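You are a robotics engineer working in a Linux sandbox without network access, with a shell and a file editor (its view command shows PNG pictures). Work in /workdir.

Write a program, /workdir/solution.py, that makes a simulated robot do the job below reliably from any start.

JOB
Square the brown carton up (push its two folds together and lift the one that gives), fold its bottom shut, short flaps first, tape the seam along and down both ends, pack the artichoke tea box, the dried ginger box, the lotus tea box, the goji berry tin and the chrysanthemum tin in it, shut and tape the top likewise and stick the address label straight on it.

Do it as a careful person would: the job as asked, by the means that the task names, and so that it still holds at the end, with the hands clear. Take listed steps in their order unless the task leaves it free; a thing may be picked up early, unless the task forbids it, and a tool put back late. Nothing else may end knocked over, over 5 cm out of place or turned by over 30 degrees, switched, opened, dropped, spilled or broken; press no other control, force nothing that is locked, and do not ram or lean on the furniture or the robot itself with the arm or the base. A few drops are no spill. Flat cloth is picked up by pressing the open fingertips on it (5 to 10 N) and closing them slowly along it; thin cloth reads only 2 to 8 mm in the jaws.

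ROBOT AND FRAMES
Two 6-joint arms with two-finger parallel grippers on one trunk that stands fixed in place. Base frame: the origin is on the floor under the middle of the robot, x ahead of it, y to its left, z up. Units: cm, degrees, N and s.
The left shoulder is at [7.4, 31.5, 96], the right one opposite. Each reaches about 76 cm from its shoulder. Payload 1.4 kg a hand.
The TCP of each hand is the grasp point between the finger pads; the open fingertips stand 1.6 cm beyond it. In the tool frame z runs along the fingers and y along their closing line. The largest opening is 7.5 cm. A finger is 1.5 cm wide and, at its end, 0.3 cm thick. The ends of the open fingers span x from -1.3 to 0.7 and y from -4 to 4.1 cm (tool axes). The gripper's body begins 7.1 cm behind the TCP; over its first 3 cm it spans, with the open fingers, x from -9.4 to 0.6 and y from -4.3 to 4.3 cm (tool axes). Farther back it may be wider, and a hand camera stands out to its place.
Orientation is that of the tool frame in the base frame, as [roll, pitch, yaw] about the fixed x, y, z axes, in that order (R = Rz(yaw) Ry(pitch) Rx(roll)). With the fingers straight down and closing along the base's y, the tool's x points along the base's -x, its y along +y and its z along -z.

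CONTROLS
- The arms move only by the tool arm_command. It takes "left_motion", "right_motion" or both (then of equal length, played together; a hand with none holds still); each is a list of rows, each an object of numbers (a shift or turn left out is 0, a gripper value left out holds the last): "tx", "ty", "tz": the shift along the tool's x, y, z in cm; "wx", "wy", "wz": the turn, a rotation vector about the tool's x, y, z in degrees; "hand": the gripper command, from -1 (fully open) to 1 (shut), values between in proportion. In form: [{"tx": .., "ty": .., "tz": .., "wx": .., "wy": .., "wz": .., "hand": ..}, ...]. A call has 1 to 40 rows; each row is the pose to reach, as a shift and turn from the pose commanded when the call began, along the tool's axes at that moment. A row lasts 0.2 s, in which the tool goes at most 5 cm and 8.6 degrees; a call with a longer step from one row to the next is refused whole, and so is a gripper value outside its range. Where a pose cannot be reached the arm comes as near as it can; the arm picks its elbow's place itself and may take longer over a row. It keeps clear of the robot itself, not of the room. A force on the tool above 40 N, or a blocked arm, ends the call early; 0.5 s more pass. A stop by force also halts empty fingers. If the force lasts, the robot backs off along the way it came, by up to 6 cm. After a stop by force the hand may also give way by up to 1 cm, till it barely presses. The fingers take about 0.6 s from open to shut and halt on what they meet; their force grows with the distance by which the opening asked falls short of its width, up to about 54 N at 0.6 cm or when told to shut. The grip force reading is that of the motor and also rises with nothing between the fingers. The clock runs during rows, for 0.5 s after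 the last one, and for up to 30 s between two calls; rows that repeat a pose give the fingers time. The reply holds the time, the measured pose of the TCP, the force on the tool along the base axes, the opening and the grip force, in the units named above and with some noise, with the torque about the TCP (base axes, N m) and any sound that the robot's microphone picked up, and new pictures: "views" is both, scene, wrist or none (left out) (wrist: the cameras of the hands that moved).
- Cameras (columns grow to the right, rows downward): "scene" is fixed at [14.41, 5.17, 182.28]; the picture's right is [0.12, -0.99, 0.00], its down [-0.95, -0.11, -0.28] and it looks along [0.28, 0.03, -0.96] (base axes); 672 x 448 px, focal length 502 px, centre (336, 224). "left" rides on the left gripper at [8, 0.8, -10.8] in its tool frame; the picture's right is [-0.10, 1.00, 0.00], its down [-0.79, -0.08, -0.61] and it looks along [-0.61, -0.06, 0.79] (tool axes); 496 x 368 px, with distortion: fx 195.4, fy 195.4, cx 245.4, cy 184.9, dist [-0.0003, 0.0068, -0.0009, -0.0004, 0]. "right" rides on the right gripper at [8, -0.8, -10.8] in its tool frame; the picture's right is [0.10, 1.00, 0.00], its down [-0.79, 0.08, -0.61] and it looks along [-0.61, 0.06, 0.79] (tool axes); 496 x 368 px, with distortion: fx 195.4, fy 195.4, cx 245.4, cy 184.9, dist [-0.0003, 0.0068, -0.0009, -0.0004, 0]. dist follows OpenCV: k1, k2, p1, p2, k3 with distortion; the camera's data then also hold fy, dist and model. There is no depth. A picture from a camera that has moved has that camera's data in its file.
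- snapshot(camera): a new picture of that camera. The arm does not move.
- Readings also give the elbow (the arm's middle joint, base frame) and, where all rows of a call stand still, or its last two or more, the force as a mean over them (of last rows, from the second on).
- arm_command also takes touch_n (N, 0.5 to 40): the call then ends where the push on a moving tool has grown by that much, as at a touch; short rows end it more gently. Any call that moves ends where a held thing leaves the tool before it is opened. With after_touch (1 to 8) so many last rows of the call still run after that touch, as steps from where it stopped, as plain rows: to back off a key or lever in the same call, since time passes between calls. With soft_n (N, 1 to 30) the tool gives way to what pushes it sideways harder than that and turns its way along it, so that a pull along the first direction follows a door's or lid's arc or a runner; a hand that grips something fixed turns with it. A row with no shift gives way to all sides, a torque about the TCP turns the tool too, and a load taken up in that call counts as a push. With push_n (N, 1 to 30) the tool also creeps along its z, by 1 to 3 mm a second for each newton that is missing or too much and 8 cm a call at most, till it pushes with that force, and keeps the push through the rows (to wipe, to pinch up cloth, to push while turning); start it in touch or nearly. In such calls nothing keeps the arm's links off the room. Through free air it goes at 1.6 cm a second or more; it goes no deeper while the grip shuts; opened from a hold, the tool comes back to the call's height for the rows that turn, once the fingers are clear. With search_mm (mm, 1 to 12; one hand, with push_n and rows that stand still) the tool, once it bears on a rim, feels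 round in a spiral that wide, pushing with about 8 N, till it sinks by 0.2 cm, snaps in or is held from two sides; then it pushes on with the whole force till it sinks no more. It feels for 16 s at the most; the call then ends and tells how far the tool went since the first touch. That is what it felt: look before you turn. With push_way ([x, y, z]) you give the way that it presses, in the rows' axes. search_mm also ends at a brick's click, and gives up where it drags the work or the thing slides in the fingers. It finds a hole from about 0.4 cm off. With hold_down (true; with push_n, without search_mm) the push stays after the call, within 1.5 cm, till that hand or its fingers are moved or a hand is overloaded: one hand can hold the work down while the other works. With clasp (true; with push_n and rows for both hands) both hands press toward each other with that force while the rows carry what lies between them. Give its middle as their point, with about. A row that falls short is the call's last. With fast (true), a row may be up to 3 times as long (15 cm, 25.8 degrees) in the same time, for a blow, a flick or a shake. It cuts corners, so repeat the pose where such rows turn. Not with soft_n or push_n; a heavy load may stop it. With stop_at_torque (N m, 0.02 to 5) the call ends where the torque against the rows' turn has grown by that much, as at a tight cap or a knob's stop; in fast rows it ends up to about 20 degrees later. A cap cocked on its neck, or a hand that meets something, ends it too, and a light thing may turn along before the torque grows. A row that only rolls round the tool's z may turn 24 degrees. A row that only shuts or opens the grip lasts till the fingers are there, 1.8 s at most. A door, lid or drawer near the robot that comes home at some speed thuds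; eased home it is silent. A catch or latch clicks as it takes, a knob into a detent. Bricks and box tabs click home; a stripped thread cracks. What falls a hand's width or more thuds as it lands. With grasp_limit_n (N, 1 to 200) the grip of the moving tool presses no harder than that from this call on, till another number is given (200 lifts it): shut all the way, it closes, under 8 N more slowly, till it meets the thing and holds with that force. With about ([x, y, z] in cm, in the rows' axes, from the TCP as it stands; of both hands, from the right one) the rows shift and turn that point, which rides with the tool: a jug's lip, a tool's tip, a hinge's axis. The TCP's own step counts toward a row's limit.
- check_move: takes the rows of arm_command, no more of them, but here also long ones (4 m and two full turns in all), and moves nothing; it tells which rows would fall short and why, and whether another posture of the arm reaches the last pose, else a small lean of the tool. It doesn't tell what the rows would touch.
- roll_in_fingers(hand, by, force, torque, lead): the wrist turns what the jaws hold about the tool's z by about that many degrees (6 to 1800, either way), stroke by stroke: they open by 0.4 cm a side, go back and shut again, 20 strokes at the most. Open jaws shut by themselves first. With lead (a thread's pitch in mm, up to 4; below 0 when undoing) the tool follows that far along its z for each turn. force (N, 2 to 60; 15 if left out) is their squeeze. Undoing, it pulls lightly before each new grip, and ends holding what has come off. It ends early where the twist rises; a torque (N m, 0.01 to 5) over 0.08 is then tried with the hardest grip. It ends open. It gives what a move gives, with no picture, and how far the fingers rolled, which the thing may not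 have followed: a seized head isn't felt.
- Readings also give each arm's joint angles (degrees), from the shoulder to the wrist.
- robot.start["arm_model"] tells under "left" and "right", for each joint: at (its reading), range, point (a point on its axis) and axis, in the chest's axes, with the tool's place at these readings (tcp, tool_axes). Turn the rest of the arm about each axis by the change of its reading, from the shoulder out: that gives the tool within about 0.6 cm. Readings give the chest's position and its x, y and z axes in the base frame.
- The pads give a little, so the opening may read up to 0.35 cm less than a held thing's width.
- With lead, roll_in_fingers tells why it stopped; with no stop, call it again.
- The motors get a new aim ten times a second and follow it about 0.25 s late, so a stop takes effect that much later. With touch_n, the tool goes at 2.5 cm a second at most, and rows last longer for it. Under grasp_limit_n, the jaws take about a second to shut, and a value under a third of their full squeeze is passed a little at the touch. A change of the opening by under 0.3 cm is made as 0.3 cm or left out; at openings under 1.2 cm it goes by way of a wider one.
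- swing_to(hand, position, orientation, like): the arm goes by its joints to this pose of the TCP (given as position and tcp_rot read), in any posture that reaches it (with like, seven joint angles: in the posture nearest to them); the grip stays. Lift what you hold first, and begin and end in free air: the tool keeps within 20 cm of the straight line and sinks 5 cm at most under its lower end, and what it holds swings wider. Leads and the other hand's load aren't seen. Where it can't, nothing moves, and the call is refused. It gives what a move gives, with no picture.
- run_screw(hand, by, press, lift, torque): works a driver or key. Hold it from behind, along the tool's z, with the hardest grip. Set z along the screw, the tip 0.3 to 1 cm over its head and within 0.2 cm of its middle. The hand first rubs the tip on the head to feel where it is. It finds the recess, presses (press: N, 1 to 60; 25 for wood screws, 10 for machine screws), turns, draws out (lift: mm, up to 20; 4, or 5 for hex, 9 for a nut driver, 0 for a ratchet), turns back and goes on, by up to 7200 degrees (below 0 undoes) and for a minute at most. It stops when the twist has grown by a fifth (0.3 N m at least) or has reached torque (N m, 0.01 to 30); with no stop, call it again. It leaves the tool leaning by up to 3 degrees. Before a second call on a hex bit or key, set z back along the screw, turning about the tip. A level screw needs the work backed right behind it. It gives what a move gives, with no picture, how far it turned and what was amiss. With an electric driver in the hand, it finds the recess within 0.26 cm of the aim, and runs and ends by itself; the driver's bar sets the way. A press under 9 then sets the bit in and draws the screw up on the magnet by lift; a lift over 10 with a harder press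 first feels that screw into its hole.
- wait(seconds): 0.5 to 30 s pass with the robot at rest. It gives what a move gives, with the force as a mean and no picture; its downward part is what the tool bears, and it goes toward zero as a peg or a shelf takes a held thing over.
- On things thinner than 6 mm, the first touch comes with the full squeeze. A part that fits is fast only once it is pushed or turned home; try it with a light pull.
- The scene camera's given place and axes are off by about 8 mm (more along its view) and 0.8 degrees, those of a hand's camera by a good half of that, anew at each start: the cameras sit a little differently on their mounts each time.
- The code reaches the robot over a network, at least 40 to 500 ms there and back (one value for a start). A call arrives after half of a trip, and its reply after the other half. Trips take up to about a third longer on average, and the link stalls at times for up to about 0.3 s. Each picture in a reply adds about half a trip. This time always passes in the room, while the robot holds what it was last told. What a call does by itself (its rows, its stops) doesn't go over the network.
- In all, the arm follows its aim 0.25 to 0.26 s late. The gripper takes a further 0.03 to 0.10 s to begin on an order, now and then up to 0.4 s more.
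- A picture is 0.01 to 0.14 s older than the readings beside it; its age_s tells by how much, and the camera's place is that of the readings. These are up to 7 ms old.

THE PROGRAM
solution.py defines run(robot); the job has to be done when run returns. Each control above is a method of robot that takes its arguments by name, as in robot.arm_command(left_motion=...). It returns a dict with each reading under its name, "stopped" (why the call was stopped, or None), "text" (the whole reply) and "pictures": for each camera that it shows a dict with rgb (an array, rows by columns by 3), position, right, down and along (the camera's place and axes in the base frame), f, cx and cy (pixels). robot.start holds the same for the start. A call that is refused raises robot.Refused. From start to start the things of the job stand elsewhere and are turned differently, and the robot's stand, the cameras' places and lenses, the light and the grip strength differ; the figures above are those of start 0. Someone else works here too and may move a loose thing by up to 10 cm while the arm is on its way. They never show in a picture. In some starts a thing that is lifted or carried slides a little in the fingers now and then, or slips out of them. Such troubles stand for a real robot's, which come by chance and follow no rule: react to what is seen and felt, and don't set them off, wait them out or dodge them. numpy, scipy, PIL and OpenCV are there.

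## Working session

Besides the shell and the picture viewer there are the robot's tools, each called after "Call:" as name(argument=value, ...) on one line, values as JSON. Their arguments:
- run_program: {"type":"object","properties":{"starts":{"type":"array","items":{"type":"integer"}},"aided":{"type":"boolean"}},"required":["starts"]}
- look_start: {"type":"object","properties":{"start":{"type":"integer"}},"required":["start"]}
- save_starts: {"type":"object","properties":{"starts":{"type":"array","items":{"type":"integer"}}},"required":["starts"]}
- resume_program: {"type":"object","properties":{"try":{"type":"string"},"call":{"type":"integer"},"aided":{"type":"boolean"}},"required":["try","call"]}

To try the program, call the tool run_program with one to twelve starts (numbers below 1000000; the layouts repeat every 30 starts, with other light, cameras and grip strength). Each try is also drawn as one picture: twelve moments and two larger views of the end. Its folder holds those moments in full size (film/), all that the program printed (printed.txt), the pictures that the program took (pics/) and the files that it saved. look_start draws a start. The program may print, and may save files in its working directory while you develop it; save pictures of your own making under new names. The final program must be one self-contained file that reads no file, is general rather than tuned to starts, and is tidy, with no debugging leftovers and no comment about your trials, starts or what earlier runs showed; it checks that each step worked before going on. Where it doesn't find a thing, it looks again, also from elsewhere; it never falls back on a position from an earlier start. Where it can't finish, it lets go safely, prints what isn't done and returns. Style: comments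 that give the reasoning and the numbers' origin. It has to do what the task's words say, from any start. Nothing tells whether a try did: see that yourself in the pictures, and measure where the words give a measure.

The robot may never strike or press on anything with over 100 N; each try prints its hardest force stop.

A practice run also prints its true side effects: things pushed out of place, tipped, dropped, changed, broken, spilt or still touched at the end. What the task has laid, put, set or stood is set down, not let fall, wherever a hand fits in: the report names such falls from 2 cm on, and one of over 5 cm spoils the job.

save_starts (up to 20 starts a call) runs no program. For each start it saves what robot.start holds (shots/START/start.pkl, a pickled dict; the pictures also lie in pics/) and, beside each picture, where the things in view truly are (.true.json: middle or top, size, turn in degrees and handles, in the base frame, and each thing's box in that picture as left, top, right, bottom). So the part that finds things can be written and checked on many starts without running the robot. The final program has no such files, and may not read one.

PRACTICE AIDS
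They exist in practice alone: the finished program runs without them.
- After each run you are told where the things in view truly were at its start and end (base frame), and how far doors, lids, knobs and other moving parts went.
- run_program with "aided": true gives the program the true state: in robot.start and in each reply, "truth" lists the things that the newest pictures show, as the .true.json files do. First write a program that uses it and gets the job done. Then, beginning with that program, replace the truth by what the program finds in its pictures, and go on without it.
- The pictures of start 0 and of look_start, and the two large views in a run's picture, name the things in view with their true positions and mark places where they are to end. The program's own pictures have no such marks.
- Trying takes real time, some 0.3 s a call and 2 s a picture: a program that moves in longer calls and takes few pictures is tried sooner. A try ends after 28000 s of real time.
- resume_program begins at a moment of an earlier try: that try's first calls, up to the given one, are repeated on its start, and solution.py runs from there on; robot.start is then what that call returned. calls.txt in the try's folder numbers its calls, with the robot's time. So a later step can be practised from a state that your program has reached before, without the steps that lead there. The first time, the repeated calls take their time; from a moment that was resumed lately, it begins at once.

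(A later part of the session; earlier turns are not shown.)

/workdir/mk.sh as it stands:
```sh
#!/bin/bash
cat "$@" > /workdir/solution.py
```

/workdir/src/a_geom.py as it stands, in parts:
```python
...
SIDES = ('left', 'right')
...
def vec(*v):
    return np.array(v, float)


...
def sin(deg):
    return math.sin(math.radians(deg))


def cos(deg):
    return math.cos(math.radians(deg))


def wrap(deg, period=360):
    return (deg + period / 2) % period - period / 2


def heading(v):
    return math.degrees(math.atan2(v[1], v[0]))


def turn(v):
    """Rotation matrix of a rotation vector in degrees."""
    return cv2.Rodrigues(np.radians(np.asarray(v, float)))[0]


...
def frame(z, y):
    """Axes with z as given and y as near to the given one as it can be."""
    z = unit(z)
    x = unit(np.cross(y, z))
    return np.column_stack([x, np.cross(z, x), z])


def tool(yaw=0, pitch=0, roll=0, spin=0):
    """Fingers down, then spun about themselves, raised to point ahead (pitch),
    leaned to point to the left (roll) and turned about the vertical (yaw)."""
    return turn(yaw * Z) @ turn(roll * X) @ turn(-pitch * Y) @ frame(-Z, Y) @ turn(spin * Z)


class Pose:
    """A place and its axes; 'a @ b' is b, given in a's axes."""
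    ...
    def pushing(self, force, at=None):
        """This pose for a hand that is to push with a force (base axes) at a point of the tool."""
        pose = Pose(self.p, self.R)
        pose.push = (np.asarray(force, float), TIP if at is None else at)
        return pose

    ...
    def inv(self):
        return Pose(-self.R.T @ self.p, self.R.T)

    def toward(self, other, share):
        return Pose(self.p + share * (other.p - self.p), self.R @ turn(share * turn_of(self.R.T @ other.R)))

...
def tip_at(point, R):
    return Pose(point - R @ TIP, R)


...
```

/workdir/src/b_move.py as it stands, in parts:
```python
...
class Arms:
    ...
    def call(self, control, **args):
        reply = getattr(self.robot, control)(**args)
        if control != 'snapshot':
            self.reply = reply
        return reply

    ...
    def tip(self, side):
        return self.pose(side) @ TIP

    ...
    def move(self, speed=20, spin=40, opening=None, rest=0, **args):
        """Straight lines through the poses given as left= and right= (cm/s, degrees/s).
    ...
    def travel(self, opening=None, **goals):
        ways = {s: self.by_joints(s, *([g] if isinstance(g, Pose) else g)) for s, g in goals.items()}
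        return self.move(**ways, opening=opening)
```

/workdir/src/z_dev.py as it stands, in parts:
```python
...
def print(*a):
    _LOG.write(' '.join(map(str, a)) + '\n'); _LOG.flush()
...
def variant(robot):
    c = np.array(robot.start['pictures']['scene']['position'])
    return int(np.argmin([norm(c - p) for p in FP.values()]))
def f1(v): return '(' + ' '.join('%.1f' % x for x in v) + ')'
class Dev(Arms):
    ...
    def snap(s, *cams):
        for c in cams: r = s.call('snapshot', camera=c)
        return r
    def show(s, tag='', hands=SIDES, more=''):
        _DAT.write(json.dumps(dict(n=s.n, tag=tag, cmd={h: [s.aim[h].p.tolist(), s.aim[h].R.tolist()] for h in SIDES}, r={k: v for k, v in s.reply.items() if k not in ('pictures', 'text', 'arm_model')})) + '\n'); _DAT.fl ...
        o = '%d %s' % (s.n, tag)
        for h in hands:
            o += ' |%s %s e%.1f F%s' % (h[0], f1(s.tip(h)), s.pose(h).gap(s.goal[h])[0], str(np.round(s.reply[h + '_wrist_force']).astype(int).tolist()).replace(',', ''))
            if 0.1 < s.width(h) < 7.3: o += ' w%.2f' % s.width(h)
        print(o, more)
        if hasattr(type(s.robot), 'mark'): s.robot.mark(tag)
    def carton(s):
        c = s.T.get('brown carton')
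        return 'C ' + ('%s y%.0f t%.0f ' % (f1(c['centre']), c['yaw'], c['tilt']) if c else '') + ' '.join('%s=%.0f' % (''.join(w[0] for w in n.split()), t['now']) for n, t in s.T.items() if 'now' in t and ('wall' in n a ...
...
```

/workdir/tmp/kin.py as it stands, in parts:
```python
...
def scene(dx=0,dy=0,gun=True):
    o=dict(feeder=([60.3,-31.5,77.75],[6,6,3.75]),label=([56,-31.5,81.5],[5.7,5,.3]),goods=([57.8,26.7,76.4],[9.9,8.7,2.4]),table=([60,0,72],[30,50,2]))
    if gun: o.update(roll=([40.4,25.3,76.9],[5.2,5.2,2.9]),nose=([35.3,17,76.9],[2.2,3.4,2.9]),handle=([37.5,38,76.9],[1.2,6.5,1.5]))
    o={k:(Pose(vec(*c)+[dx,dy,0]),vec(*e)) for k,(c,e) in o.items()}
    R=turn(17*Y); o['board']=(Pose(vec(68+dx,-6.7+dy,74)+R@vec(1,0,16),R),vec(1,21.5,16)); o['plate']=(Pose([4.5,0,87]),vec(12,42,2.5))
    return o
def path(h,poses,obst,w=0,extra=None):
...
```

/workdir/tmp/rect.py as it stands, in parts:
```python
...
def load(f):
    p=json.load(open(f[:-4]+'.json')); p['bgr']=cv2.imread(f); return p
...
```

```bash
cd /workdir; cat exp/e9.py; cat tmp/fake.py; cat tmp/kin.py; cat tmp/s1.py
```

```text
HOME = dict(left=Pose([28, 40, 100], tool(0, 20)), right=Pose([28, -40, 100], tool(0, 20)))
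def theta(x):
    v = [180 - t['now'] if n == 'back wall' else t['now'] for n, t in x.new.items() if n.endswith(' wall') and 'now' in t]
    return v[0] if v else -1
def spot(px, py, yaw): return Pose([px, py, 74], turn(yaw * Z))
def where(x, guess):
    if hasattr(type(x.robot), 'mark'): return guess
    x.snap('scene'); t = x.new.get('brown carton')
    if not t: x.snap('left'); t = x.new.get('brown carton')
    return spot(*t['centre'][:2], t['yaw'] + 90) if t else guess
def drag(x, n):
    x.travel(opening=dict(left=0, right=0), **HOME)
    way = [spot(*w) @ Pose(7.5 * Y) for w in ((46.8, -6.5, 0), (39.5, -6.5, 0), (39.5, -11, -10), (44, -9.5, -30))[:n]]
    L = lambda K, z=0: K @ tip_at(vec(0, 7, .85 + z), tool(0, 15, -15)); R = lambda K, z=0: K @ tip_at(vec(0, -19, 1.2 + z), tool(20, 15, 15))
    K = way[0]; x.travel(left=L(K, 8), right=R(K, 8)); x.move(left=L(K, -.5), right=R(K, -.7), speed=8)
    x.move(left=[L(K).pushing(-4 * Z) for K in way], right=[R(K).pushing(-3 * Z) for K in way], speed=8, spin=15); x.show('drag')
    K = way[-1]; x.move(left=[L(K, -.3), L(K, 10)], right=[R(K, -.3), R(K, 10)]); K = where(x, K); print(x.carton(), f1(way[-1].p)); return K
def squaring(x, K, tries):
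    for k, (lr, lg, rr, rg, lift) in enumerate(tries):
        K = where(x, K); ey = K.R @ Y
        RL, RR = K.R @ tool(0, 0, -lr), K.R @ tool(0, 0, rr)
        A = K @ vec(0, 11 + (0.3 + lg / 2) * cos(lr), (0.3 + lg / 2) * sin(lr))
        C = K @ vec(0, -26 - (0.3 + rg / 2) * cos(rr), (0.3 + rg / 2) * sin(rr))
        L = lambda P, f=0, d=0: tip_at(P, RL).pushing(-f * ey - d * Z)
        R = lambda P, f=0, d=0: tip_at(P, RR).pushing(f * ey - d * Z)
        x.move(left=L(A + ey + 2.5 * Z), right=R(C - ey + 2.5 * Z), speed=15, opening=dict(left=lg, right=rg), rest=2)
        x.move(left=L(A + ey - .9 * Z), right=R(C - ey - .9 * Z), speed=5)
        print('TRY', (lr, lg, rr, rg, lift), f1(x.tip('left') - A), f1(x.tip('right') - C), x.width('left'), x.width('right'))
        A[2], C[2] = x.tip('left')[2], x.tip('right')[2]
        x.move(left=L(A, 3, 2), right=R(C, 3, 2), speed=4); x.move(left=L(A, 6, 2), right=R(C, 6, 0), speed=6)
        o = ' '
        for f in (7, 10, 13, 16, 20):
            x.move(left=L(A, f, 2), right=R(C + lift * Z, f), speed=6, rest=2)
            o += '%d:%.1f/%.1f ' % (f, theta(x), x.tip('right')[2] - C[2])
            if theta(x) > 6 or norm(x.tip('left') - x.tip('right')) < 35: break
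        x.show('f%d' % f, more=o)
        x.move(left=[L(A, 4, 3), L(A, 0, 2)], right=[R(C, 4), R(C)], speed=8)
        x.move(left=L(A + ey + 3 * Z), right=R(C - ey + 3 * Z), speed=10)
def pinned(x, K, a, pitch):
    ey = K.R @ Y
    P = vec(-13.8, 11 - a, .15); L = lambda P, d=0: (K @ tip_at(P, tool(0, pitch, 0, 90))).pushing(-d * Z)
    R = lambda P, f, rho: (K @ tip_at(P, tool(15, 15, rho))).pushing(K.R @ f)
    C = vec(-3, -26.3, .4); loc = lambda s: K.inv() @ x.tip(s)
    x.travel(left=L(P + 8 * Z), right=R(C + [0, -1.2, 10], 0 * Z, 10))
    x.move(left=L(P + Z), right=R(C + [0, -1.2, 0], 0 * Z, 10), speed=12); x.move(left=L(P - .8 * Z), speed=5); print('table', f1(loc('left'))); P[2] = loc('left')[2]
    x.move(left=L(P + .6 * Z), speed=3)
    x.move(left=L(P + [2.1, 0, .6]), speed=3); print('in', f1(loc('left')), x.carton()); x.snap('left')
    P = P + [2.1, 0, .35]; x.move(left=L(P - .8 * Z), speed=4); print('land', f1(loc('left')))
    x.move(left=L(P, 14), speed=4); print('pin', f1(loc('left')), x.carton()); x.snap('left')
    B = vec(-3, -11, .35); arc = lambda th, r=15.3: r * vec(0, -cos(th), sin(th))
    x.move(right=R(C, 4 * Y, 10), speed=4); x.show('touch', more=x.carton())
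    for th in (10, 25, 45, 65, 85):
        x.move(right=R(B + arc(th) - .5 * Z, 4 * unit(P * [0, 1, 1] - (B + arc(th)) * [0, 1, 1]), 10 - th / 3), speed=8); x.show('th%d' % th, more=x.carton())
    x.snap('scene', 'left')
    sh = -5 * Y; B = B + sh; P = P + sh
    x.move(left=L(P, 14), right=R(B + arc(85) - .5 * Z, vec(0, 3, -2), -20), speed=5); x.show('shift', more=x.carton())
    for th in (95, 105, 115, 125, 135, 145):
        x.move(right=R(B + arc(th) - .5 * Z, vec(0, 2, -3), -15), speed=6); x.show('th%d' % th, more=x.carton())
    x.snap('scene', 'left')
    for th in (130, 110, 100, 90, 80, 60):
        x.move(right=R(B + arc(th, 15.8) - .5 * Z, 0 * Z, -10), speed=6); x.show('back%d' % th, ['right'], more=x.carton())
    x.move(right=x.goal['right'] + [0, -4, 8], left=L(P + [-3, 0, 4])); x.show('free', ['right'], x.carton()); x.call('wait', seconds=5); x.show('free', ['right'], x.carton()); x.snap('left', 'scene')
def main(robot):
    x = Dev(robot); V = variant(robot); K = drag(x, 3 if V == 3 else 4)
    if V == 0: pinned(x, K, 10, 30)
    elif V == 2: pinned(x, K, 6, 35)
    else: squaring(x, K, [(30, 0, 30, 1.1, 2), (30, 0, 30, .7, 2), (30, 0, 30, 1.5, 2), (20, .5, 20, 1.9, 2), (20, 0, 20, 1.9, 2), (20, 1, 20, 1.9, 2)])
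"""offline stand-in: python tmp/fake.py START [draw tags]: kinematics + clearance only"""
import sys,pickle,json,os,importlib.util,numpy as np,cv2
os.makedirs('/workdir/tmp/fk',exist_ok=True); os.chdir('/workdir/tmp/fk')
sp=importlib.util.spec_from_file_location('sol','/workdir/solution.py'); S=importlib.util.module_from_spec(sp); sp.loader.exec_module(S)
from scipy.spatial.transform import Rotation
S.STIFFNESS=S.STIFFNESS*1e4
OBST=dict(feeder=([60.3,-31.5,77.75],[6,6,3.75]),label=([57.7,-31.5,81.5],[5.7,3.8,.05]),goods=([57.8,26.7,76.4],[9.9,8.7,2.4]),roll=([40.4,25.3,76.9],[5.2,5.2,2.9]),nose=([35.3,17,76.9],[2.2,3.4,2.9]),handle=([37.5,38,76.9],[1.2,6.5,1.5]))
def box(a,b): return np.array([[x,y,z] for x in(a[0],b[0]) for y in(a[1],b[1]) for z in(a[2],b[2])],float)
def parts(w):
    h=w/2; P=[]
    for s in(1,-1): P.append(np.array([[x,s*(h+t),1.6] for x in(-1.0,.6) for t in(0,.3)]+[[x,s*(h+t),-6.6] for x in(-7,.8) for t in(0,1.8)]))
    P+=[box((-9.4,-4.3,-10.1),(.6,4.3,-7.1)),box((-7.5,-3,-19.5),(-1.4,3,-10))]
    P.append(box((-2.1,-2.1,-2.4),(2.1,2.1,0))@np.array([[0,1,0],[-.79,0,-.61],[-.61,0,.79]])+[8,0,-10.8]); P.append(box((0,-1,-13.5),(8,1,-12)))
    return P
def dense(P):
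    return np.vstack([P]+[(P[:,None]*t+P[None]*(1-t)).reshape(-1,3) for t in(.25,.5)])
class Refused(Exception): pass
class Fake:
    Refused=Refused
    def __init__(s,n):
        s.start=pickle.load(open('/workdir/shots/%d/start.pkl'%n,'rb')); s.start['truth']=sum([json.load(open('/workdir/shots/%d/pics/000_scene.true.json'%k))['things'] for k in(29,27)],[])
        s.K={h:S.Chain(s.start,h) for h in S.SIDES}; s.q={h:np.array(s.start[h+'_joint angles'])[S.JOINTS] for h in S.SIDES}; s.w={h:7.5 for h in S.SIDES}; s.t=0; s.n=0; s.ims=[]; s.extra=[]; s.nogun=False; s.tags=sys.argv[2:]
    def body(s,h):
        T,P,A=s.K[h].links(s.q[h]); W=T@np.array([-4.45,0,-16.6])
        return [T@p for p in parts(s.w[h])],[(P[1],P[2],4.5),(P[2],P[3],4.5),(P[3],W,4.5)]
    def balls(s,h):
        G,C=s.body(h); g=np.unique(np.vstack([dense(p) for p in G]).round(1),axis=0)
        return np.vstack([np.c_[g,np.zeros(len(g))]]+[[np.r_[a+(b-a)*t,r] for t in np.linspace(0,1,7)] for a,b,r in C])
    def check(s,W):
        B={h:s.balls(h) for h in S.SIDES}
        for h,b in B.items():
            on=b[:,0]>29; W[h+' table']=min(W.get(h+' table',99),(b[on,2]-b[on,3]-74).min()+2.6 if on.any() else 99)
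            b2=b[np.linalg.norm(b[:,:2]-s.K[h].points[0][:2],axis=1)>12]
            W[h+' plate']=min(W.get(h+' plate',99),(np.linalg.norm(np.maximum(abs(b2[:,:3]-[4.5,0,87])-[12,42,2.5],0),axis=1)-b2[:,3]).min())
            m=(b[:,1]<16)&(b[:,1]>-30)&(b[:,2]<108); W[h+' board']=min(W.get(h+' board',99),(68+(b[m,2]-74)*.3-b[m,0]-b[m,3]).min() if m.any() else 99)
            for nm,(c,e) in OBST.items():
                if nm in('roll','nose','handle') and s.nogun: continue
                d=abs(b[:,:3]-c)-e; W[h+' '+nm]=min(W.get(h+' '+nm,99),(np.linalg.norm(np.maximum(d,0),axis=1)+np.minimum(d.max(1),0)-b[:,3]).min()+1.3)
            W[h+' joint']=min(W.get(h+' joint',99),s.K[h].margin(s.q[h])-1)
        a,b=B['left'],B['right']; from scipy.spatial.distance import cdist
        W['arms']=min(W.get('arms',99),(cdist(a[:,:3],b[:,:3])-a[:,3:]-b[:,3]).min()-1)
    def reply(s,text='',stopped=None):
        r=dict(s.start,text=text,stopped=stopped,clock=s.t)
        for h in S.SIDES:
            T=s.K[h].pose(s.q[h]); r[h+'_position']=T.p.tolist(); r[h+'_tcp_rot']=Rotation.from_matrix(T.R).as_euler('xyz',degrees=True).tolist(); r[h+'_joint angles']=np.insert(s.q[h],2,0).tolist(); r[h+'_width']=s.w[h]
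        return r
    def snapshot(s,camera): s.n+=1; return s.reply()
    def wait(s,seconds): s.n+=1; s.t+=seconds; return s.reply()
    def arm_command(s,left_motion=None,right_motion=None,touch_n=None,**kw):
        s.n+=1; M={h:m for h,m in(('left',left_motion),('right',right_motion)) if m}; T0={h:s.K[h].pose(s.q[h]) for h in M}; last=dict(T0); W={}; text=''; stop=None
        for i in range(len(next(iter(M.values())))):
            for h in M:
                r=M[h][i]; T=T0[h]@S.Pose([r['tx'],r['ty'],r['tz']],S.turn([r['wx'],r['wy'],r['wz']])); d,a=last[h].gap(T); last[h]=T
                if d>5 or a>8.6: raise Refused('long row %s %.1f %.1f'%(h,d,a))
                if touch_n and (T@S.TIP)[2]<74: T=T+[0,0,74-(T@S.TIP)[2]]; stop='touch'
                q,e=s.K[h].track(T,s.q[h])
                if abs(q-s.q[h]).max()>25: text+='%s jump %s\n'%(h,(q-s.q[h]).round())
                s.q[h]=q
                if e>.1 and 'out of reach' not in text: text+='%s hand out of reach row %d %.1f q%s\n'%(h,i,e,q.round())
                if 'hand' in r: s.w[h]=max((1-r['hand'])*3.75,2.2 if len(M[h])==3 and r['tx']==r['tz']==0 else 0)
            s.t+=.2; s.check(W)
            if stop: break
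        s.t+=.8; off=lambda k: 2.6 if 'table' in k else 1.3 if k.split()[-1] in OBST else 0; bad=' '.join('%s=%.1f'%(k,v-off(k)) for k,v in W.items() if v<2)
        return s.reply(text+('CLEAR '+bad if bad else ''),stop)
    def mark(s,tag):
        if tag not in s.tags: return
        im=np.full((440,1300,3),255,np.uint8); k=4.4
        views=[lambda P:np.c_[250-P[:,1]*k,400-P[:,0]*k],lambda P:np.c_[740-P[:,1]*k,400-(P[:,2]-60)*k],lambda P:np.c_[960+P[:,0]*k,400-(P[:,2]-60)*k]]
        for v in views:
            def hull(P,c): cv2.polylines(im,[cv2.convexHull(np.int32(v(np.array(P,float))))],True,c,1,cv2.LINE_AA)
            for B in (box((30,-45,72),(75,48,74)),box((-7,-42,85),(16.5,42,89)),box((54,-37.5,74),(66,-25.5,81.5)),box((48,16,74),(68,37,78.8))): hull(B,(170,170,170))
            for P in s.extra: hull(P,(0,130,200))
            for h,c in(('left',(200,0,0)),('right',(0,0,200))):
                G,C=s.body(h)
                for P in G: hull(P,c)
                for a,b,r in C: hull([e+r*np.array(d)/np.linalg.norm(d) for e in(a,b) for d in np.ndindex(3,3,3) for d in[np.array(d)-1] if d.any()],c)
        cv2.putText(im,'%d %s'%(s.n,tag),(5,15),0,.5,(0,0,0)); s.ims.append(im)
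if __name__=='__main__':
    for n in sys.argv[1].split(','):
        f=Fake(int(n)); S._LOG.seek(0); S._LOG.truncate()
        try: S.run(f)
        finally:
            L=open('log.txt').read().split('\n'); print('==',n,'t=%.0f'%f.t,'calls',f.n); o=[];
            import re; last=set()
            for i,a in enumerate(L):
                if a.startswith('   >>') and ('CLEAR' in a or 'reach' in a or 'jump' in a):
                    k=set(re.findall(r'[a-z ]+=|reach|jump',a.replace('CLEAR','.').replace('touch','')))
                    if k-last: print(a[3:150],'<'+next((b for b in L[i:] if b[:1].isdigit()),'')[:14]+'>')
                    last=k
            if f.ims: cv2.imwrite('/workdir/tmp/a.png',np.vstack(f.ims[:6]))
import pickle,numpy as np,itertools
exec(open('/workdir/src/a_geom.py').read())
_s=pickle.load(open('/workdir/shots/29/start.pkl','rb')); CH={h:Chain(_s,h) for h in SIDES}
def box(a,b): return np.array([[x,y,z] for x in(a[0],b[0]) for y in(a[1],b[1]) for z in(a[2],b[2])],float)
def parts(w):
    h=w/2; P=[]
    for s in(1,-1): P.append(np.array([[x,s*(h+t),1.6] for x in(-1.0,.6) for t in(0,.3)]+[[x,s*(h+t),-6.6] for x in(-7,.8) for t in(0,1.8)]))
    P+=[box((-9.4,-4.3,-10.1),(.6,4.3,-7.1)),box((-7.5,-3,-19.5),(-1.4,3,-10))]
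    P.append(box((-2.1,-2.1,-2.4),(2.1,2.1,0))@np.array([[0,1,0],[-.79,0,-.61],[-.61,0,.79]])+[8,0,-10.8]); P.append(box((0,-1,-13.5),(8,1,-12)))
    return P
def dense(P): return np.unique(np.vstack([P]+[(P[:,None]*t+P[None]*(1-t)).reshape(-1,3) for t in(.25,.5)]).round(1),axis=0)
_H={}
def balls(h,q,w=0,skip=2.5):
    if (w,skip) not in _H: g=np.vstack([dense(p) for p in parts(w)]); _H[w,skip]=g[g[:,2]<1.6-skip]
    T,P,A=CH[h].links(q); W=T@np.array([-4.45,0,-16.6]); g=T@_H[w,skip]
    return np.vstack([np.c_[g,np.zeros(len(g))]]+[[np.r_[a+(b-a)*t,r] for t in np.linspace(0,1,7)[k:]] for a,b,r,k in [(P[1],P[2],4.5,3),(P[2],P[3],4.5,0),(P[3],W,4.,0)]])
def dist(b,pose,e):
    d=abs(pose.inv()@b[:,:3])-e; return (np.linalg.norm(np.maximum(d,0),axis=1)+np.minimum(d.max(1),0)-b[:,3]).min()
def scene(dx=0,dy=0,gun=True):
    o=dict(feeder=([60.3,-31.5,77.75],[6,6,3.75]),label=([56,-31.5,81.5],[5.7,5,.3]),goods=([57.8,26.7,76.4],[9.9,8.7,2.4]),table=([60,0,72],[30,50,2]))
    if gun: o.update(roll=([40.4,25.3,76.9],[5.2,5.2,2.9]),nose=([35.3,17,76.9],[2.2,3.4,2.9]),handle=([37.5,38,76.9],[1.2,6.5,1.5]))
    o={k:(Pose(vec(*c)+[dx,dy,0]),vec(*e)) for k,(c,e) in o.items()}
    R=turn(17*Y); o['board']=(Pose(vec(68+dx,-6.7+dy,74)+R@vec(1,0,16),R),vec(1,21.5,16)); o['plate']=(Pose([4.5,0,87]),vec(12,42,2.5))
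    return o
def path(h,poses,obst,w=0,extra=None):
    q,e=CH[h].solve(poses[0]); m=99; worst=(99,''); Q=[]
    for i,p in enumerate(poses):
        q,e=CH[h].track(p,q); Q.append(q)
        if e>.1: return -e,(-9,'reach%d'%i),Q
        m=min(m,CH[h].margin(q)); b=balls(h,q,w)
        for k,(P,E) in list(obst.items())+(list(extra(i).items()) if extra else []): worst=min(worst,(round(dist(b,P,E),1),k))
    return m,worst,Q
from kin import *
import sys
def clasp(h,c,yaw,g,b,cam):
    sg=1 if h=='left' else -1; t=vec(-cos(g),0,sin(g)); z=-sg*Y*cos(b)-t*sin(b); y=vec(sin(g),0,cos(g))*sg*cam
    return Pose(c,turn(yaw*Z))@tip_at(sg*11.35*Y,frame(z,y))
for yaw,rot in((0,70),(-12,70),(-25,70),(-12,80)):
  for h in SIDES:
    res=[]
    for g0,b0,b1,cam in itertools.product((5,15,25,35),(28,40,50),(28,40,50),(1,-1)):
        M=[]
        for dx,dy,x in((0,0,43),(-10,10,40),(5,-5,46)):
                c=lambda z:vec(x,-7+dy,z)
                P=[clasp(h,c(83.5),yaw,g0,b0,cam)]+[clasp(h,c(91),yaw,g0+rot*t,b0+(b1-b0)*t,cam) for t in np.linspace(0,1,4)]+[clasp(h,c(80.5),yaw,g0+rot,b1,cam)]
                m,w,_=path(h,P,scene(dx,dy),2); M.append((min(m/4,w[0]),round(m),w))
                if M[-1][0]<-1: break
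        res.append((min(M),(g0,b0,b1,cam)))
    res.sort(reverse=True); print(yaw,rot,h,*['%s %d %.1f %s;'%(p,r[1],float(r[2][0]),r[2][1]) for r,p in res[:4]])
```

View /workdir/start0/pics/000_scene.png

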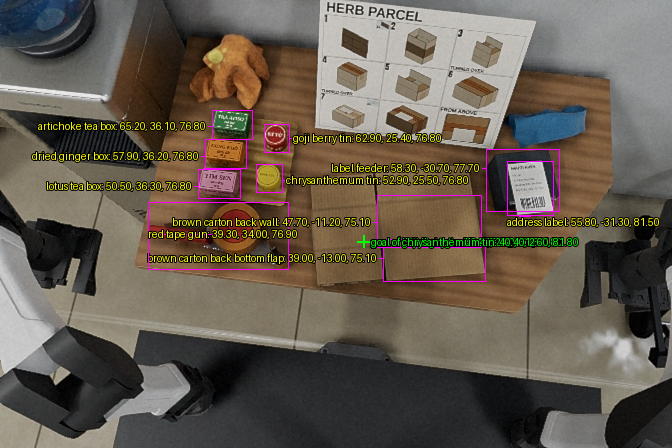

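```bash
cd /workdir; python3 -c "
import json
for t in json.load(open('shots/29/pics/000_scene.true.json'))['things']: print(json.dumps(t)[:420])
"; cat lg.sh; cat runs/013_start119/log.txt | head -30
```

```text
{"name": "brown carton", "centre": [46.8, 1.0, 74.2], "size": [22.0, 10.1, 0.4], "yaw": -90.0, "tilt": 0, "foot_top_z": [74.0, 74.3]}
{"name": "artichoke tea box", "centre": [65.0, 31.5, 76.8], "size": [7.8, 4.6, 4.0], "yaw": -90.0, "tilt": 0, "foot_top_z": [74.8, 78.8], "box": [271, 60, 313, 99]}
{"name": "brown carton inside", "top": [42.3, 1.0, 81.8], "size": [20.8, 13.8], "yaw": -90.0}
{"name": "dried ginger box", "centre": [57.6, 31.5, 76.8], "size": [7.8, 4.6, 4.0], "yaw": -90.0, "tilt": 0, "foot_top_z": [74.8, 78.8], "box": [256, 89, 299, 128]}
{"name": "lotus tea box", "centre": [50.2, 31.5, 76.8], "size": [7.8, 4.6, 4.0], "yaw": -90.0, "tilt": 0, "foot_top_z": [74.8, 78.8], "box": [241, 119, 285, 157]}
{"name": "goji berry tin", "centre": [62.8, 20.7, 76.8], "size": [5.3, 5.3, 4.0], "yaw": -90.0, "tilt": 0, "foot_top_z": [74.8, 78.8], "box": [321, 92, 345, 122]}
{"name": "chrysanthemum tin", "centre": [52.8, 20.7, 76.8], "size": [5.3, 5.3, 4.0], "yaw": -90.0, "tilt": 0, "foot_top_z": [74.8, 78.8], "box": [301, 132, 327, 162]}
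{"name": "address label", "centre": [57.7, -31.5, 81.5], "size": [7.6, 11.4, 0.0], "yaw": -90.0, "tilt": 0, "foot_top_z": [81.4, 81.6], "box": [534, 186, 588, 252]}
{"name": "brown carton right bottom flap", "centre": [38.3, -17.5, 74.4], "handles": [[35.3, -15.1, 74.4]], "moves": "turns", "axis": [0.0, 1.0, -0.03], "pivot": [42.1, -17.5, 74.4], "now": -0.0, "shut_open": [90.0, 0.0]}
{"name": "brown carton back bottom flap", "centre": [37.9, -14.0, 75.1], "handles": [[34.9, -17.6, 75.1]], "moves": "turns", "axis": [0.0, -1.0, 0.0], "pivot": [41.7, -14.0, 75.1], "now": 0.0, "shut_open": [90.0, 0.0], "box": [383, 240, 492, 314]}
{"name": "label feeder", "centre": [60.3, -31.5, 77.7], "size": [12.0, 11.8, 7.5], "yaw": -90.0, "tilt": 0, "foot_top_z": [74.0, 81.5], "box": [517, 170, 602, 245]}
{"name": "red tape gun", "centre": [39.3, 29.0, 76.9], "size": [30.7, 12.5, 5.8], "yaw": -90.0, "tilt": 0, "foot_top_z": [74.0, 79.8], "handles": [[37.6, 38.4, 76.9]], "box": [180, 161, 310, 243]}
{"name": "brown carton back wall", "centre": [46.8, -14.0, 75.1], "moves": "turns", "axis": [-1.0, 0.0, 0.0], "pivot": [46.8, -25.0, 74.9], "now": 178.0, "shut_open": [90.0, 0.0], "box": [395, 196, 511, 281]}
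{"name": "water cooler cool paddle", "centre": [64.3, 59.5, 80.1], "handles": [[64.1, 59.5, 78.7]], "moves": "turns", "axis": [0.0, -1.0, 0.0], "pivot": [64.6, 59.5, 83.6], "now": -0.0, "shut_open": [0.0, 22.0]}
{"name": "water cooler cold paddle", "centre": [64.3, 70.5, 80.1], "handles": [[64.1, 70.5, 78.7]], "moves": "turns", "axis": [0.0, -1.0, 0.0], "pivot": [64.6, 70.5, 83.6], "now": -0.0, "shut_open": [0.0, 22.0]}
{"name": "brown carton back top flap", "centre": [55.7, -14.0, 75.1], "handles": [[58.7, -14.0, 75.1]], "moves": "turns", "axis": [0.0, 1.0, 0.0], "pivot": [51.9, -14.0, 75.1], "now": 0.0, "shut_open": [90.0, 0.0], "box": [415, 165, 521, 236]}
#!/bin/bash
# compact log
awk '/^     [CGL]/{$1=""; printf " #%s", $0; next}{printf "\n%s",$0}' $1/log.txt | sed 's/ w0.00//g; s/ t[0-9.]* r[0-9]* / /; s/stopped in row/row/; s/  */ /g' | grep -v "stops so far" | cut -c1-${2:-220}; echo
4 drag |l (41.9 4.9 75.1) e1.5 F[-3 4 6] |r (38.3 -21.7 75.3) e1.0 F[5 0 1] 
C (42.4 -1.8 74.2) y-93 t0 lw=2 bw=178 (40.8 -3.6 74.0)
TRY (30, 0, 30, 1.1, 2) (0.1 0.9 -0.2) (0.0 -1.1 0.1) 0.0 1.09
15 f13 |l (42.9 8.8 74.1) e0.6 F[2 10 2] |r (40.9 -27.5 76.8) e1.0 F[-1 -10 0] w1.02  7:2.0/1.8 10:2.0/2.0 13:9.7/2.2 
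TRY (30, 0, 30, 0.7, 2) (-0.1 0.8 -0.2) (-0.0 -1.1 0.1) 0.0 0.6
27 f20 |l (42.6 8.6 74.2) e1.1 F[-1 17 0] |r (41.0 -27.0 77.0) e1.2 F[-1 -18 2] w0.48  7:2.0/2.0 10:2.0/2.2 13:2.0/2.2 16:2.0/2.3 20:11.0/2.6 
TRY (30, 0, 30, 1.5, 2) (0.1 0.7 -0.2) (0.1 -0.8 0.2) 0.0 1.48
39 f20 |l (42.6 8.1 74.4) e1.6 F[1 16 0] |r (40.9 -26.6 77.3) e1.9 F[1 -16 0] w1.62  7:2.0/2.0 10:2.0/2.3 13:2.0/2.5 16:3.1/2.6 20:7.7/2.6 
TRY (20, 0.5, 20, 1.9, 2) (0.1 1.0 -0.1) (0.1 -1.0 0.1) 0.59 1.9
50 f16 |l (42.2 8.6 74.3) e0.8 F[0 15 1] w0.48 |r (41.5 -28.3 76.6) e0.9 F[0 -14 0] w1.79  7:2.0/1.7 10:2.0/1.9 13:2.0/1.9 16:9.4/2.1 
TRY (20, 0, 20, 1.9, 2) (0.2 0.9 -0.1) (0.1 -0.9 0.1) 0.0 1.89
60 f13 |l (42.0 8.4 74.2) e0.8 F[1 11 2] |r (41.3 -28.3 76.6) e0.9 F[0 -12 -1] w1.82  7:2.0/1.8 10:2.0/1.9 13:9.5/2.1 
TRY (20, 1, 20, 1.9, 2) (0.1 0.8 -0.1) (0.2 -0.9 0.1) 0.99 1.9
72 f20 |l (42.1 8.0 74.7) e1.7 F[-4 16 2] w1.13 |r (41.2 -27.7 76.9) e1.5 F[0 -17 -1] w1.76  7:2.0/1.8 10:2.0/2.0 13:2.0/2.1 16:2.0/2.2 20:3.7/2.4 
```

```bash
cd /workdir; cat > exp/c1.py <<'EOF'
HOME = dict(left=Pose([28, 40, 100], tool(0, 20)), right=Pose([28, -40, 100], tool(0, 20)))
FAKE = lambda x: hasattr(type(x.robot), 'mark')
def theta(x):
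    v = [180 - t['now'] if n == 'back wall' else t['now'] for n, t in x.new.items() if n.endswith(' wall') and 'now' in t]
    return v[0] if v else -1
def spot(px, py, yaw, z=74): return Pose([px, py, z], turn(yaw * Z))
def body(x, guess, cams=('scene',)):
    """true frame of the tube: origin centre, x bottom->top, y long side, z front->back wall"""
    if FAKE(x): return guess
    x.snap(*cams); t, i = x.T['brown carton'], x.T['inside']
    ey = turn((t['yaw'] + 180) * Z) @ X; ex = np.cross(ey, Z); d = vec(*i['top']) - t['centre']
    a = math.degrees(math.atan2(d @ Z, d @ ex) - math.atan2(7.6, -4.5))
    R = np.column_stack([ex, ey, Z]) @ turn(-a * Y)
    print('   body', f1(vec(*t['centre']) + R @ Z * 7.675), 'yaw %.0f pitch %.0f' % (heading(ex), wrap(-a)), x.carton(), '' if 'brown carton' in x.new else 'STALE')
    return Pose(vec(*t['centre']) + R @ Z * 7.675, R)
def where(x, guess):
    if FAKE(x): return guess
    B = body(x, None); return Pose([*B.p[:2], 74], turn((heading(B.R @ Y) - 90) * Z))
def drag(x, n):
    x.travel(opening=dict(left=0, right=0), **HOME)
    way = [spot(*w) @ Pose(7.5 * Y) for w in ((46.8, -6.5, 0), (39.5, -6.5, 0), (39.5, -11, -10), (44, -9.5, -30))[:n]]
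    L = lambda K, z=0: K @ tip_at(vec(0, 7, .85 + z), tool(0, 15, -15)); R = lambda K, z=0: K @ tip_at(vec(0, -19, 1.2 + z), tool(20, 15, 15))
    K = way[0]; x.travel(left=L(K, 8), right=R(K, 8)); x.move(left=L(K, -.5), right=R(K, -.7), speed=8)
    x.move(left=[L(K).pushing(-4 * Z) for K in way], right=[R(K).pushing(-3 * Z) for K in way], speed=8, spin=15)
    K = way[-1]; x.move(left=[L(K, -.3), L(K, 10)], right=[R(K, -.3), R(K, 10)]); return where(x, K)
def erect(x, K, K2, top, hold):
    RL, RR = tool(0, 0, -30), tool(0, 0, 30)
    A = vec(0, 11.26, .15); C = vec(0, -26.74, .42); loc = lambda s: K.inv() @ x.tip(s)
    L = lambda P, f=0, d=0, K=K: (K @ tip_at(P, RL)).pushing(K.R @ vec(0, -f, -d))
    R = lambda P, f=0, d=0, K=K: (K @ tip_at(P, RR)).pushing(K.R @ vec(0, f, -d))
    x.move(left=L(A + Y + 2.5 * Z), right=R(C - Y + 2.5 * Z), speed=15, opening=dict(left=0, right=1.1), rest=2)
    x.move(left=L(A + Y - .9 * Z), right=R(C - Y - .9 * Z), speed=5)
    if not FAKE(x): A[2], C[2] = loc('left')[2], loc('right')[2]
    x.move(left=[L(A, 3, 2), L(A, 6, 2)], right=[R(C, 3, 2), R(C, 6)], speed=5)
    A, C = loc('left'), loc('right'); span = A[1] - C[1]; x.show('touch', more='%s %s' % (f1(A), f1(C)))
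    arc = lambda th: C + 15 * vec(0, cos(2) - cos(th), sin(th) - sin(2))
    def rp(th, f, d): return f * cos(math.degrees(math.atan2(15 * sin(th), 22 + 15 * cos(th)))), d + f * 15 * sin(th) / math.hypot(15 * sin(th), 22 + 15 * cos(th))
    for f in (10, 14, 17, 20):
        x.move(left=L(A, f, 2), right=R(arc(10), f), speed=6, rest=2); x.show('f%d' % f, more='th %.0f span %.2f' % (theta(x), span - (loc('left') - loc('right'))[1]))
        if theta(x) > 6: break
    for th, f in ((20, 11), (35, 8), (55, 6), (75, 5.5), (90, 5.5)):
        h, v = rp(th, f, 1.5); x.move(left=L(A, h, 2), right=R(arc(th), h, v), speed=8)
        x.show('th%d' % th, more='th %.0f dl %s dr %s' % (theta(x), f1(loc('left') - A), f1(loc('right') - arc(th))))
    x.move(left=L(A, h + 1, 1, K2), right=R(arc(90), h - 1, v, K2), speed=6, spin=10); K = K2
    x.show('shift', more='dl %s dr %s %s' % (f1(loc('left') - A), f1(loc('right') - arc(90)), x.carton()))
    pol = lambda th, ft, fr: (ft * sin(th) + fr * cos(th), fr * sin(th) - ft * cos(th))
    x.move(left=L(A, 2, 1, K), right=R(arc(100), *pol(100, 2.5, 7), K), speed=6); x.show('th100', more=x.carton())
    x.move(left=[L(A + [0, 1, 1], K=K), L(A + [0, 4, 9], K=K)], speed=12); x.travel(left=Pose([27, 27, 98], tool(-55, 25)))
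    for th, fr in ((112, 5), (125, 4), (top, 3.5)):
        x.move(right=R(arc(th), *pol(th, 2.5, fr), K), speed=8); x.show('th%d' % th, ['right'], more='dr %s %s' % (f1(loc('right') - arc(th)), x.carton()))
    x.snap('scene')
    if hold: x.call('wait', seconds=hold)
    x.move(right=[R(arc(th), 0, d, K) for th, d in ((125, 3), (112, 2), (100, 1.5), (90, 1))], speed=8); x.show('back', ['right'], x.carton())
    x.move(right=R(arc(90) + [0, -4, 4], K=K)); x.show('free', ['right'], x.carton())
    return K
def clasp_pose(side, B, g, b, cam, f=0, out=0, d=0):
    sg = 1 if side == 'left' else -1
    R = frame(-sg * Y * cos(b) - vec(-cos(g), 0, sin(g)) * sin(b), vec(sin(g), 0, cos(g)) * sg * cam)
    return (B @ tip_at(sg * (11.35 + .6 * sin(b) + out) * Y, R)).pushing(-sg * f * B.R @ Y - d * Z)
def tip_over(x, K, h0, h1, half, yaw1, w, rot=72):
    """K: level frame at the table under the clasp point; h0/h1 its height before/after; half: pivot edge ahead of it"""
    G = dict(left=(25, 50, 50, -1), right=(35, 50, 50, 1))
    def both(K, z, a, **kw): return {s: clasp_pose(s, K + z * Z, g + a, b0 + (b1 - b0) * a / rot, cam, **kw) for s, (g, b0, b1, cam) in G.items()}
    many = lambda ps: {s: [p[s] for p in ps] for s in SIDES}
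    x.travel(opening=dict(left=w, right=w), **both(K, h0 + 12, 20, out=7)); x.move(**both(K, h0, 0, out=3)); x.move(**both(K, h0, 0, out=-.5), speed=6); x.show('near')
    x.move(**both(K, h0, 0, f=5), speed=6); x.show('clasp', more=x.carton())
    H = math.hypot(h0, half) + 2; K1 = Pose(K.p, turn(yaw1 * Z))
    x.move(**many([both(K, h0 + 2.5, 0, f=5, d=-.5)] + [both(K.toward(K1, t), z, rot * t, f=5, d=-.5) for t, z in ((.2, H - 3.5), (.4, H - 1), (.6, H), (.8, H), (1, H))]), speed=10, spin=30)
    x.show('air'); body(x, None)
    at = lambda a: (K1 @ Pose(vec(-half * cos(a) + h0 * sin(a) + half * cos(rot) - h0 * sin(rot), 0, 0)), half * sin(a) + h0 * cos(a))
    x.move(**both(*at(rot), rot, f=4), speed=5); x.show('down', more=x.carton())
    x.move(**many([both(*at(a), rot, f=f, d=.7) for a, f in ((rot + 6, 3), (84, 2.5), (90, 2))]), speed=4); x.show('arc'); body(x, None)
    x.move(**both(*at(90), rot, out=3), speed=6)
    K1 = at(90)[0]; x.move(**both(K1, h1 + 16, 45, out=9))
    return K1
def fold_short(x, S, top):
    def P(side, a, f=0, r=5.5, out=0):
        sg = 1 if side == 'left' else -1; e = vec(0, -sg * sin(a), cos(a)); n = vec(0, sg * cos(a), sin(a))
        return (S @ tip_at(vec(0, sg * 11.17, -.35) + r * e + (.5 + out) * n, tool(15, 12, -sg * (25 - a / 10)))).pushing(S.R @ (-f * n - .5 * f * e))
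    x.travel(opening=dict(left=0, right=0), **{s: P(s, 0, r=12, out=4) for s in SIDES}); x.move(**{s: P(s, 0, out=2.5) for s in SIDES})
    for aa in ((0, 20), (40, 60), (80, 100), (120, top)):
        x.move(**{s: [P(s, a, 2 if a else 0) for a in aa] for s in SIDES}, speed=6); x.show('short%d' % aa[-1], more=x.carton())
    body(x, None)
    x.move(**{s: [P(s, a) for a in (120, 100, 80)] + [P(s, 80, out=10)] for s in SIDES}, speed=10); x.show('off')
def fold_long(x, S):
    def P(side, a, f=0, r=5.5, out=0):
        sg = -1 if side == 'left' else 1; e = vec(-sg * sin(a), 0, cos(a)); n = vec(sg * cos(a), 0, sin(a))
        R = tool(-60, 35, -25) if side == 'left' else tool(60, 15, 35)
        R = turn(-sg * 0 * Y) @ (tool(0, 35, -10) if side == 'left' else tool(90, 15, 25))
        return (S @ tip_at(vec(sg * 7.67, 0, 0) + r * e + (.6 + out) * n, R)).pushing(S.R @ (-f * n - .5 * f * e))
    x.travel(opening=dict(left=0, right=0), **{s: P(s, 0, r=12, out=4) for s in SIDES}); x.move(**{s: P(s, 0, out=2.5) for s in SIDES})
    for aa in ((0, 20), (40, 60), (75, 90)):
        x.move(**{s: [P(s, a, 3.5 if a else 0, r=5.5 - a / 90) for a in aa] for s in SIDES}, speed=6); x.show('long%d' % aa[-1], more=x.carton())
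    body(x, None)
    x.move(**{s: [P(s, a, r=4.5) for a in (70, 50, 30)] + [P(s, 30, r=9, out=4)] for s in SIDES}, speed=10); x.show('off')
EOF
cat > exp/e10.py <<'EOF'
def main(robot):
    x = Dev(robot); V = variant(robot); K = drag(x, 3)
    top, hold, w = {0: (140, 0, 3), 2: (135, 8, 2), 3: (147, 0, 1)}[V]
    K = erect(x, K, spot(42, -8, -12), top, hold)
    x.travel(right=Pose([27, -32, 100], tool(55, 25))); x.snap('left'); K = where(x, K); x.call('wait', seconds=3); x.show('rest', [], x.carton())
    K = tip_over(x, K, 7.85, 12.55, 12.55, -22, w); K = where(x, K); S = K + 17.6 * Z
    fold_short(x, S, top); K = where(x, K); S = K + 17.6 * Z
    fold_long(x, S); K = where(x, K)
    x.travel(**HOME); x.snap('scene')
EOF
./mk.sh src/a_geom.py src/b_move.py src/z_dev.py exp/c1.py exp/e10.py; python3 tmp/fake.py 29 th100 clasp air short140 long20 long90
```

```text
== 29 t=103 calls 54
>> 7  CLEAR left table=-0.9 right table=-0.9 <8 touch |l (42>
>> 32  right jump [  4.  14.   7. -27.   4.   1.] right jump [  4.  25.   3. -34.   4.   1.] CLEAR left roll=-0.8 right plate=0.7 right joint=0.9 <33 near |l (44>
>> 35  left hand out of reach row 16 1.3 q[16. 63. 38. 88. 51. 82.] CLEAR left joint=-1.0 <35 air |l (47.>
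>> 37  left hand out of reach row 1 2.0 q[16. 71. 28. 88. 51. 83.] CLEAR left joint=-1.0 <37 arc |l (53.>
```

```bash
cd /workdir; cat > tmp/s2.py <<'EOF'
from kin import *
import sys
def clasp(h,c,yaw,g,b,cam,out=0):
    sg=1 if h=='left' else -1; t=vec(-cos(g),0,sin(g)); z=-sg*Y*cos(b)-t*sin(b); y=vec(sin(g),0,cos(g))*sg*cam
    return Pose(c,turn(yaw*Z))@tip_at(sg*(11.6+out)*Y,frame(z,y))
rot=int(sys.argv[1])
for yaw0,yaw1 in((0,0),(-12,-12),(-5,-25),(-25,-25)):
  for h in SIDES:
    res=[]
    for g0,b0,b1,cam in itertools.product((15,25,35,45),(40,52),(30,42,54),(1,-1)):
        M=[]
        for dx,dy,x in((0,0,43),(-10,10,39),(5,-5,46)):
                c=lambda z,d=0:vec(x+d,-8+dy,z)
                P=[clasp(h,c(92),yaw0,g0+10,b0,cam,3),clasp(h,c(83),yaw0,g0,b0,cam,2),clasp(h,c(82.5),yaw0,g0,b0,cam)]+[clasp(h,c(z,-4*t),yaw0+(yaw1-yaw0)*t,g0+rot*t,b0+(b1-b0)*t,cam) for t,z in((0,85),(.3,89),(.6,90),(1,89))]+[clasp(h,c(86.5),yaw1,g0+rot,b1,cam),clasp(h,c(86.5),yaw1,g0+rot,b1,cam,3)]
                m,w,Q=path(h,P,scene(dx,dy),2); M.append((min(m/4,w[0],(60-abs(np.diff(Q,axis=0)).max())/10 if len(Q)>1 else -9),round(m),w))
                if M[-1][0]<-1: break
        res.append((min(M),(g0,b0,b1,cam)))
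    res.sort(reverse=True); print(yaw0,yaw1,h,*['%s %d %.1f %s;'%(p,r[1],float(r[2][0]),r[2][1]) for r,p in res[:4]])
EOF
cd tmp; time python3 s2.py 70
```

```text
0 0 left (45, 52, 30, 1) 13 3.5 roll; (45, 52, 42, 1) 12 3.5 roll; (45, 40, 30, 1) 13 2.0 goods; (45, 40, 42, 1) 12 2.0 goods;
0 0 right (35, 52, 54, -1) 2 5.6 table; (35, 40, 54, -1) 15 -0.0 label; (25, 40, 54, -1) 0 -0.0 label; (25, 40, 42, -1) 0 -0.0 label;
-12 -12 left (35, 52, 42, -1) 9 1.3 goods; (35, 52, 30, -1) 5 1.3 goods; (25, 52, 42, -1) 16 0.5 roll; (25, 52, 54, -1) 15 0.5 roll;
-12 -12 right (45, 52, 42, 1) 3 8.1 plate; (45, 40, 42, 1) 7 2.9 plate; (45, 40, 30, 1) 2 6.8 table; (45, 52, 30, 1) 2 8.1 plate;
-5 -25 left (15, 52, 54, -1) -1 -9.0 reach1; (15, 52, 42, -1) -1 -9.0 reach1; (15, 52, 30, -1) -1 -9.0 reach1; (25, 52, 54, -1) -2 -9.0 reach7;
-5 -25 right (45, 52, 54, 1) 17 7.5 plate; (45, 52, 42, 1) 17 7.5 plate; (45, 52, 30, 1) 17 7.5 plate; (45, 40, 54, 1) 12 2.7 label;
-25 -25 left (15, 52, 30, 1) 0 -9.0 reach8; (15, 40, 30, 1) 0 -9.0 reach8; (15, 52, 42, 1) 0 -9.0 reach7; (15, 52, 54, 1) -1 -9.0 reach7;
-25 -25 right (45, 52, 54, 1) 6 4.4 plate; (45, 52, 42, 1) 6 4.4 plate; (45, 52, 30, 1) 6 4.4 plate; (45, 40, 54, 1) 1 2.7 plate;
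real	0m16.944s
user	0m17.009s
sys	0m0.053s
```

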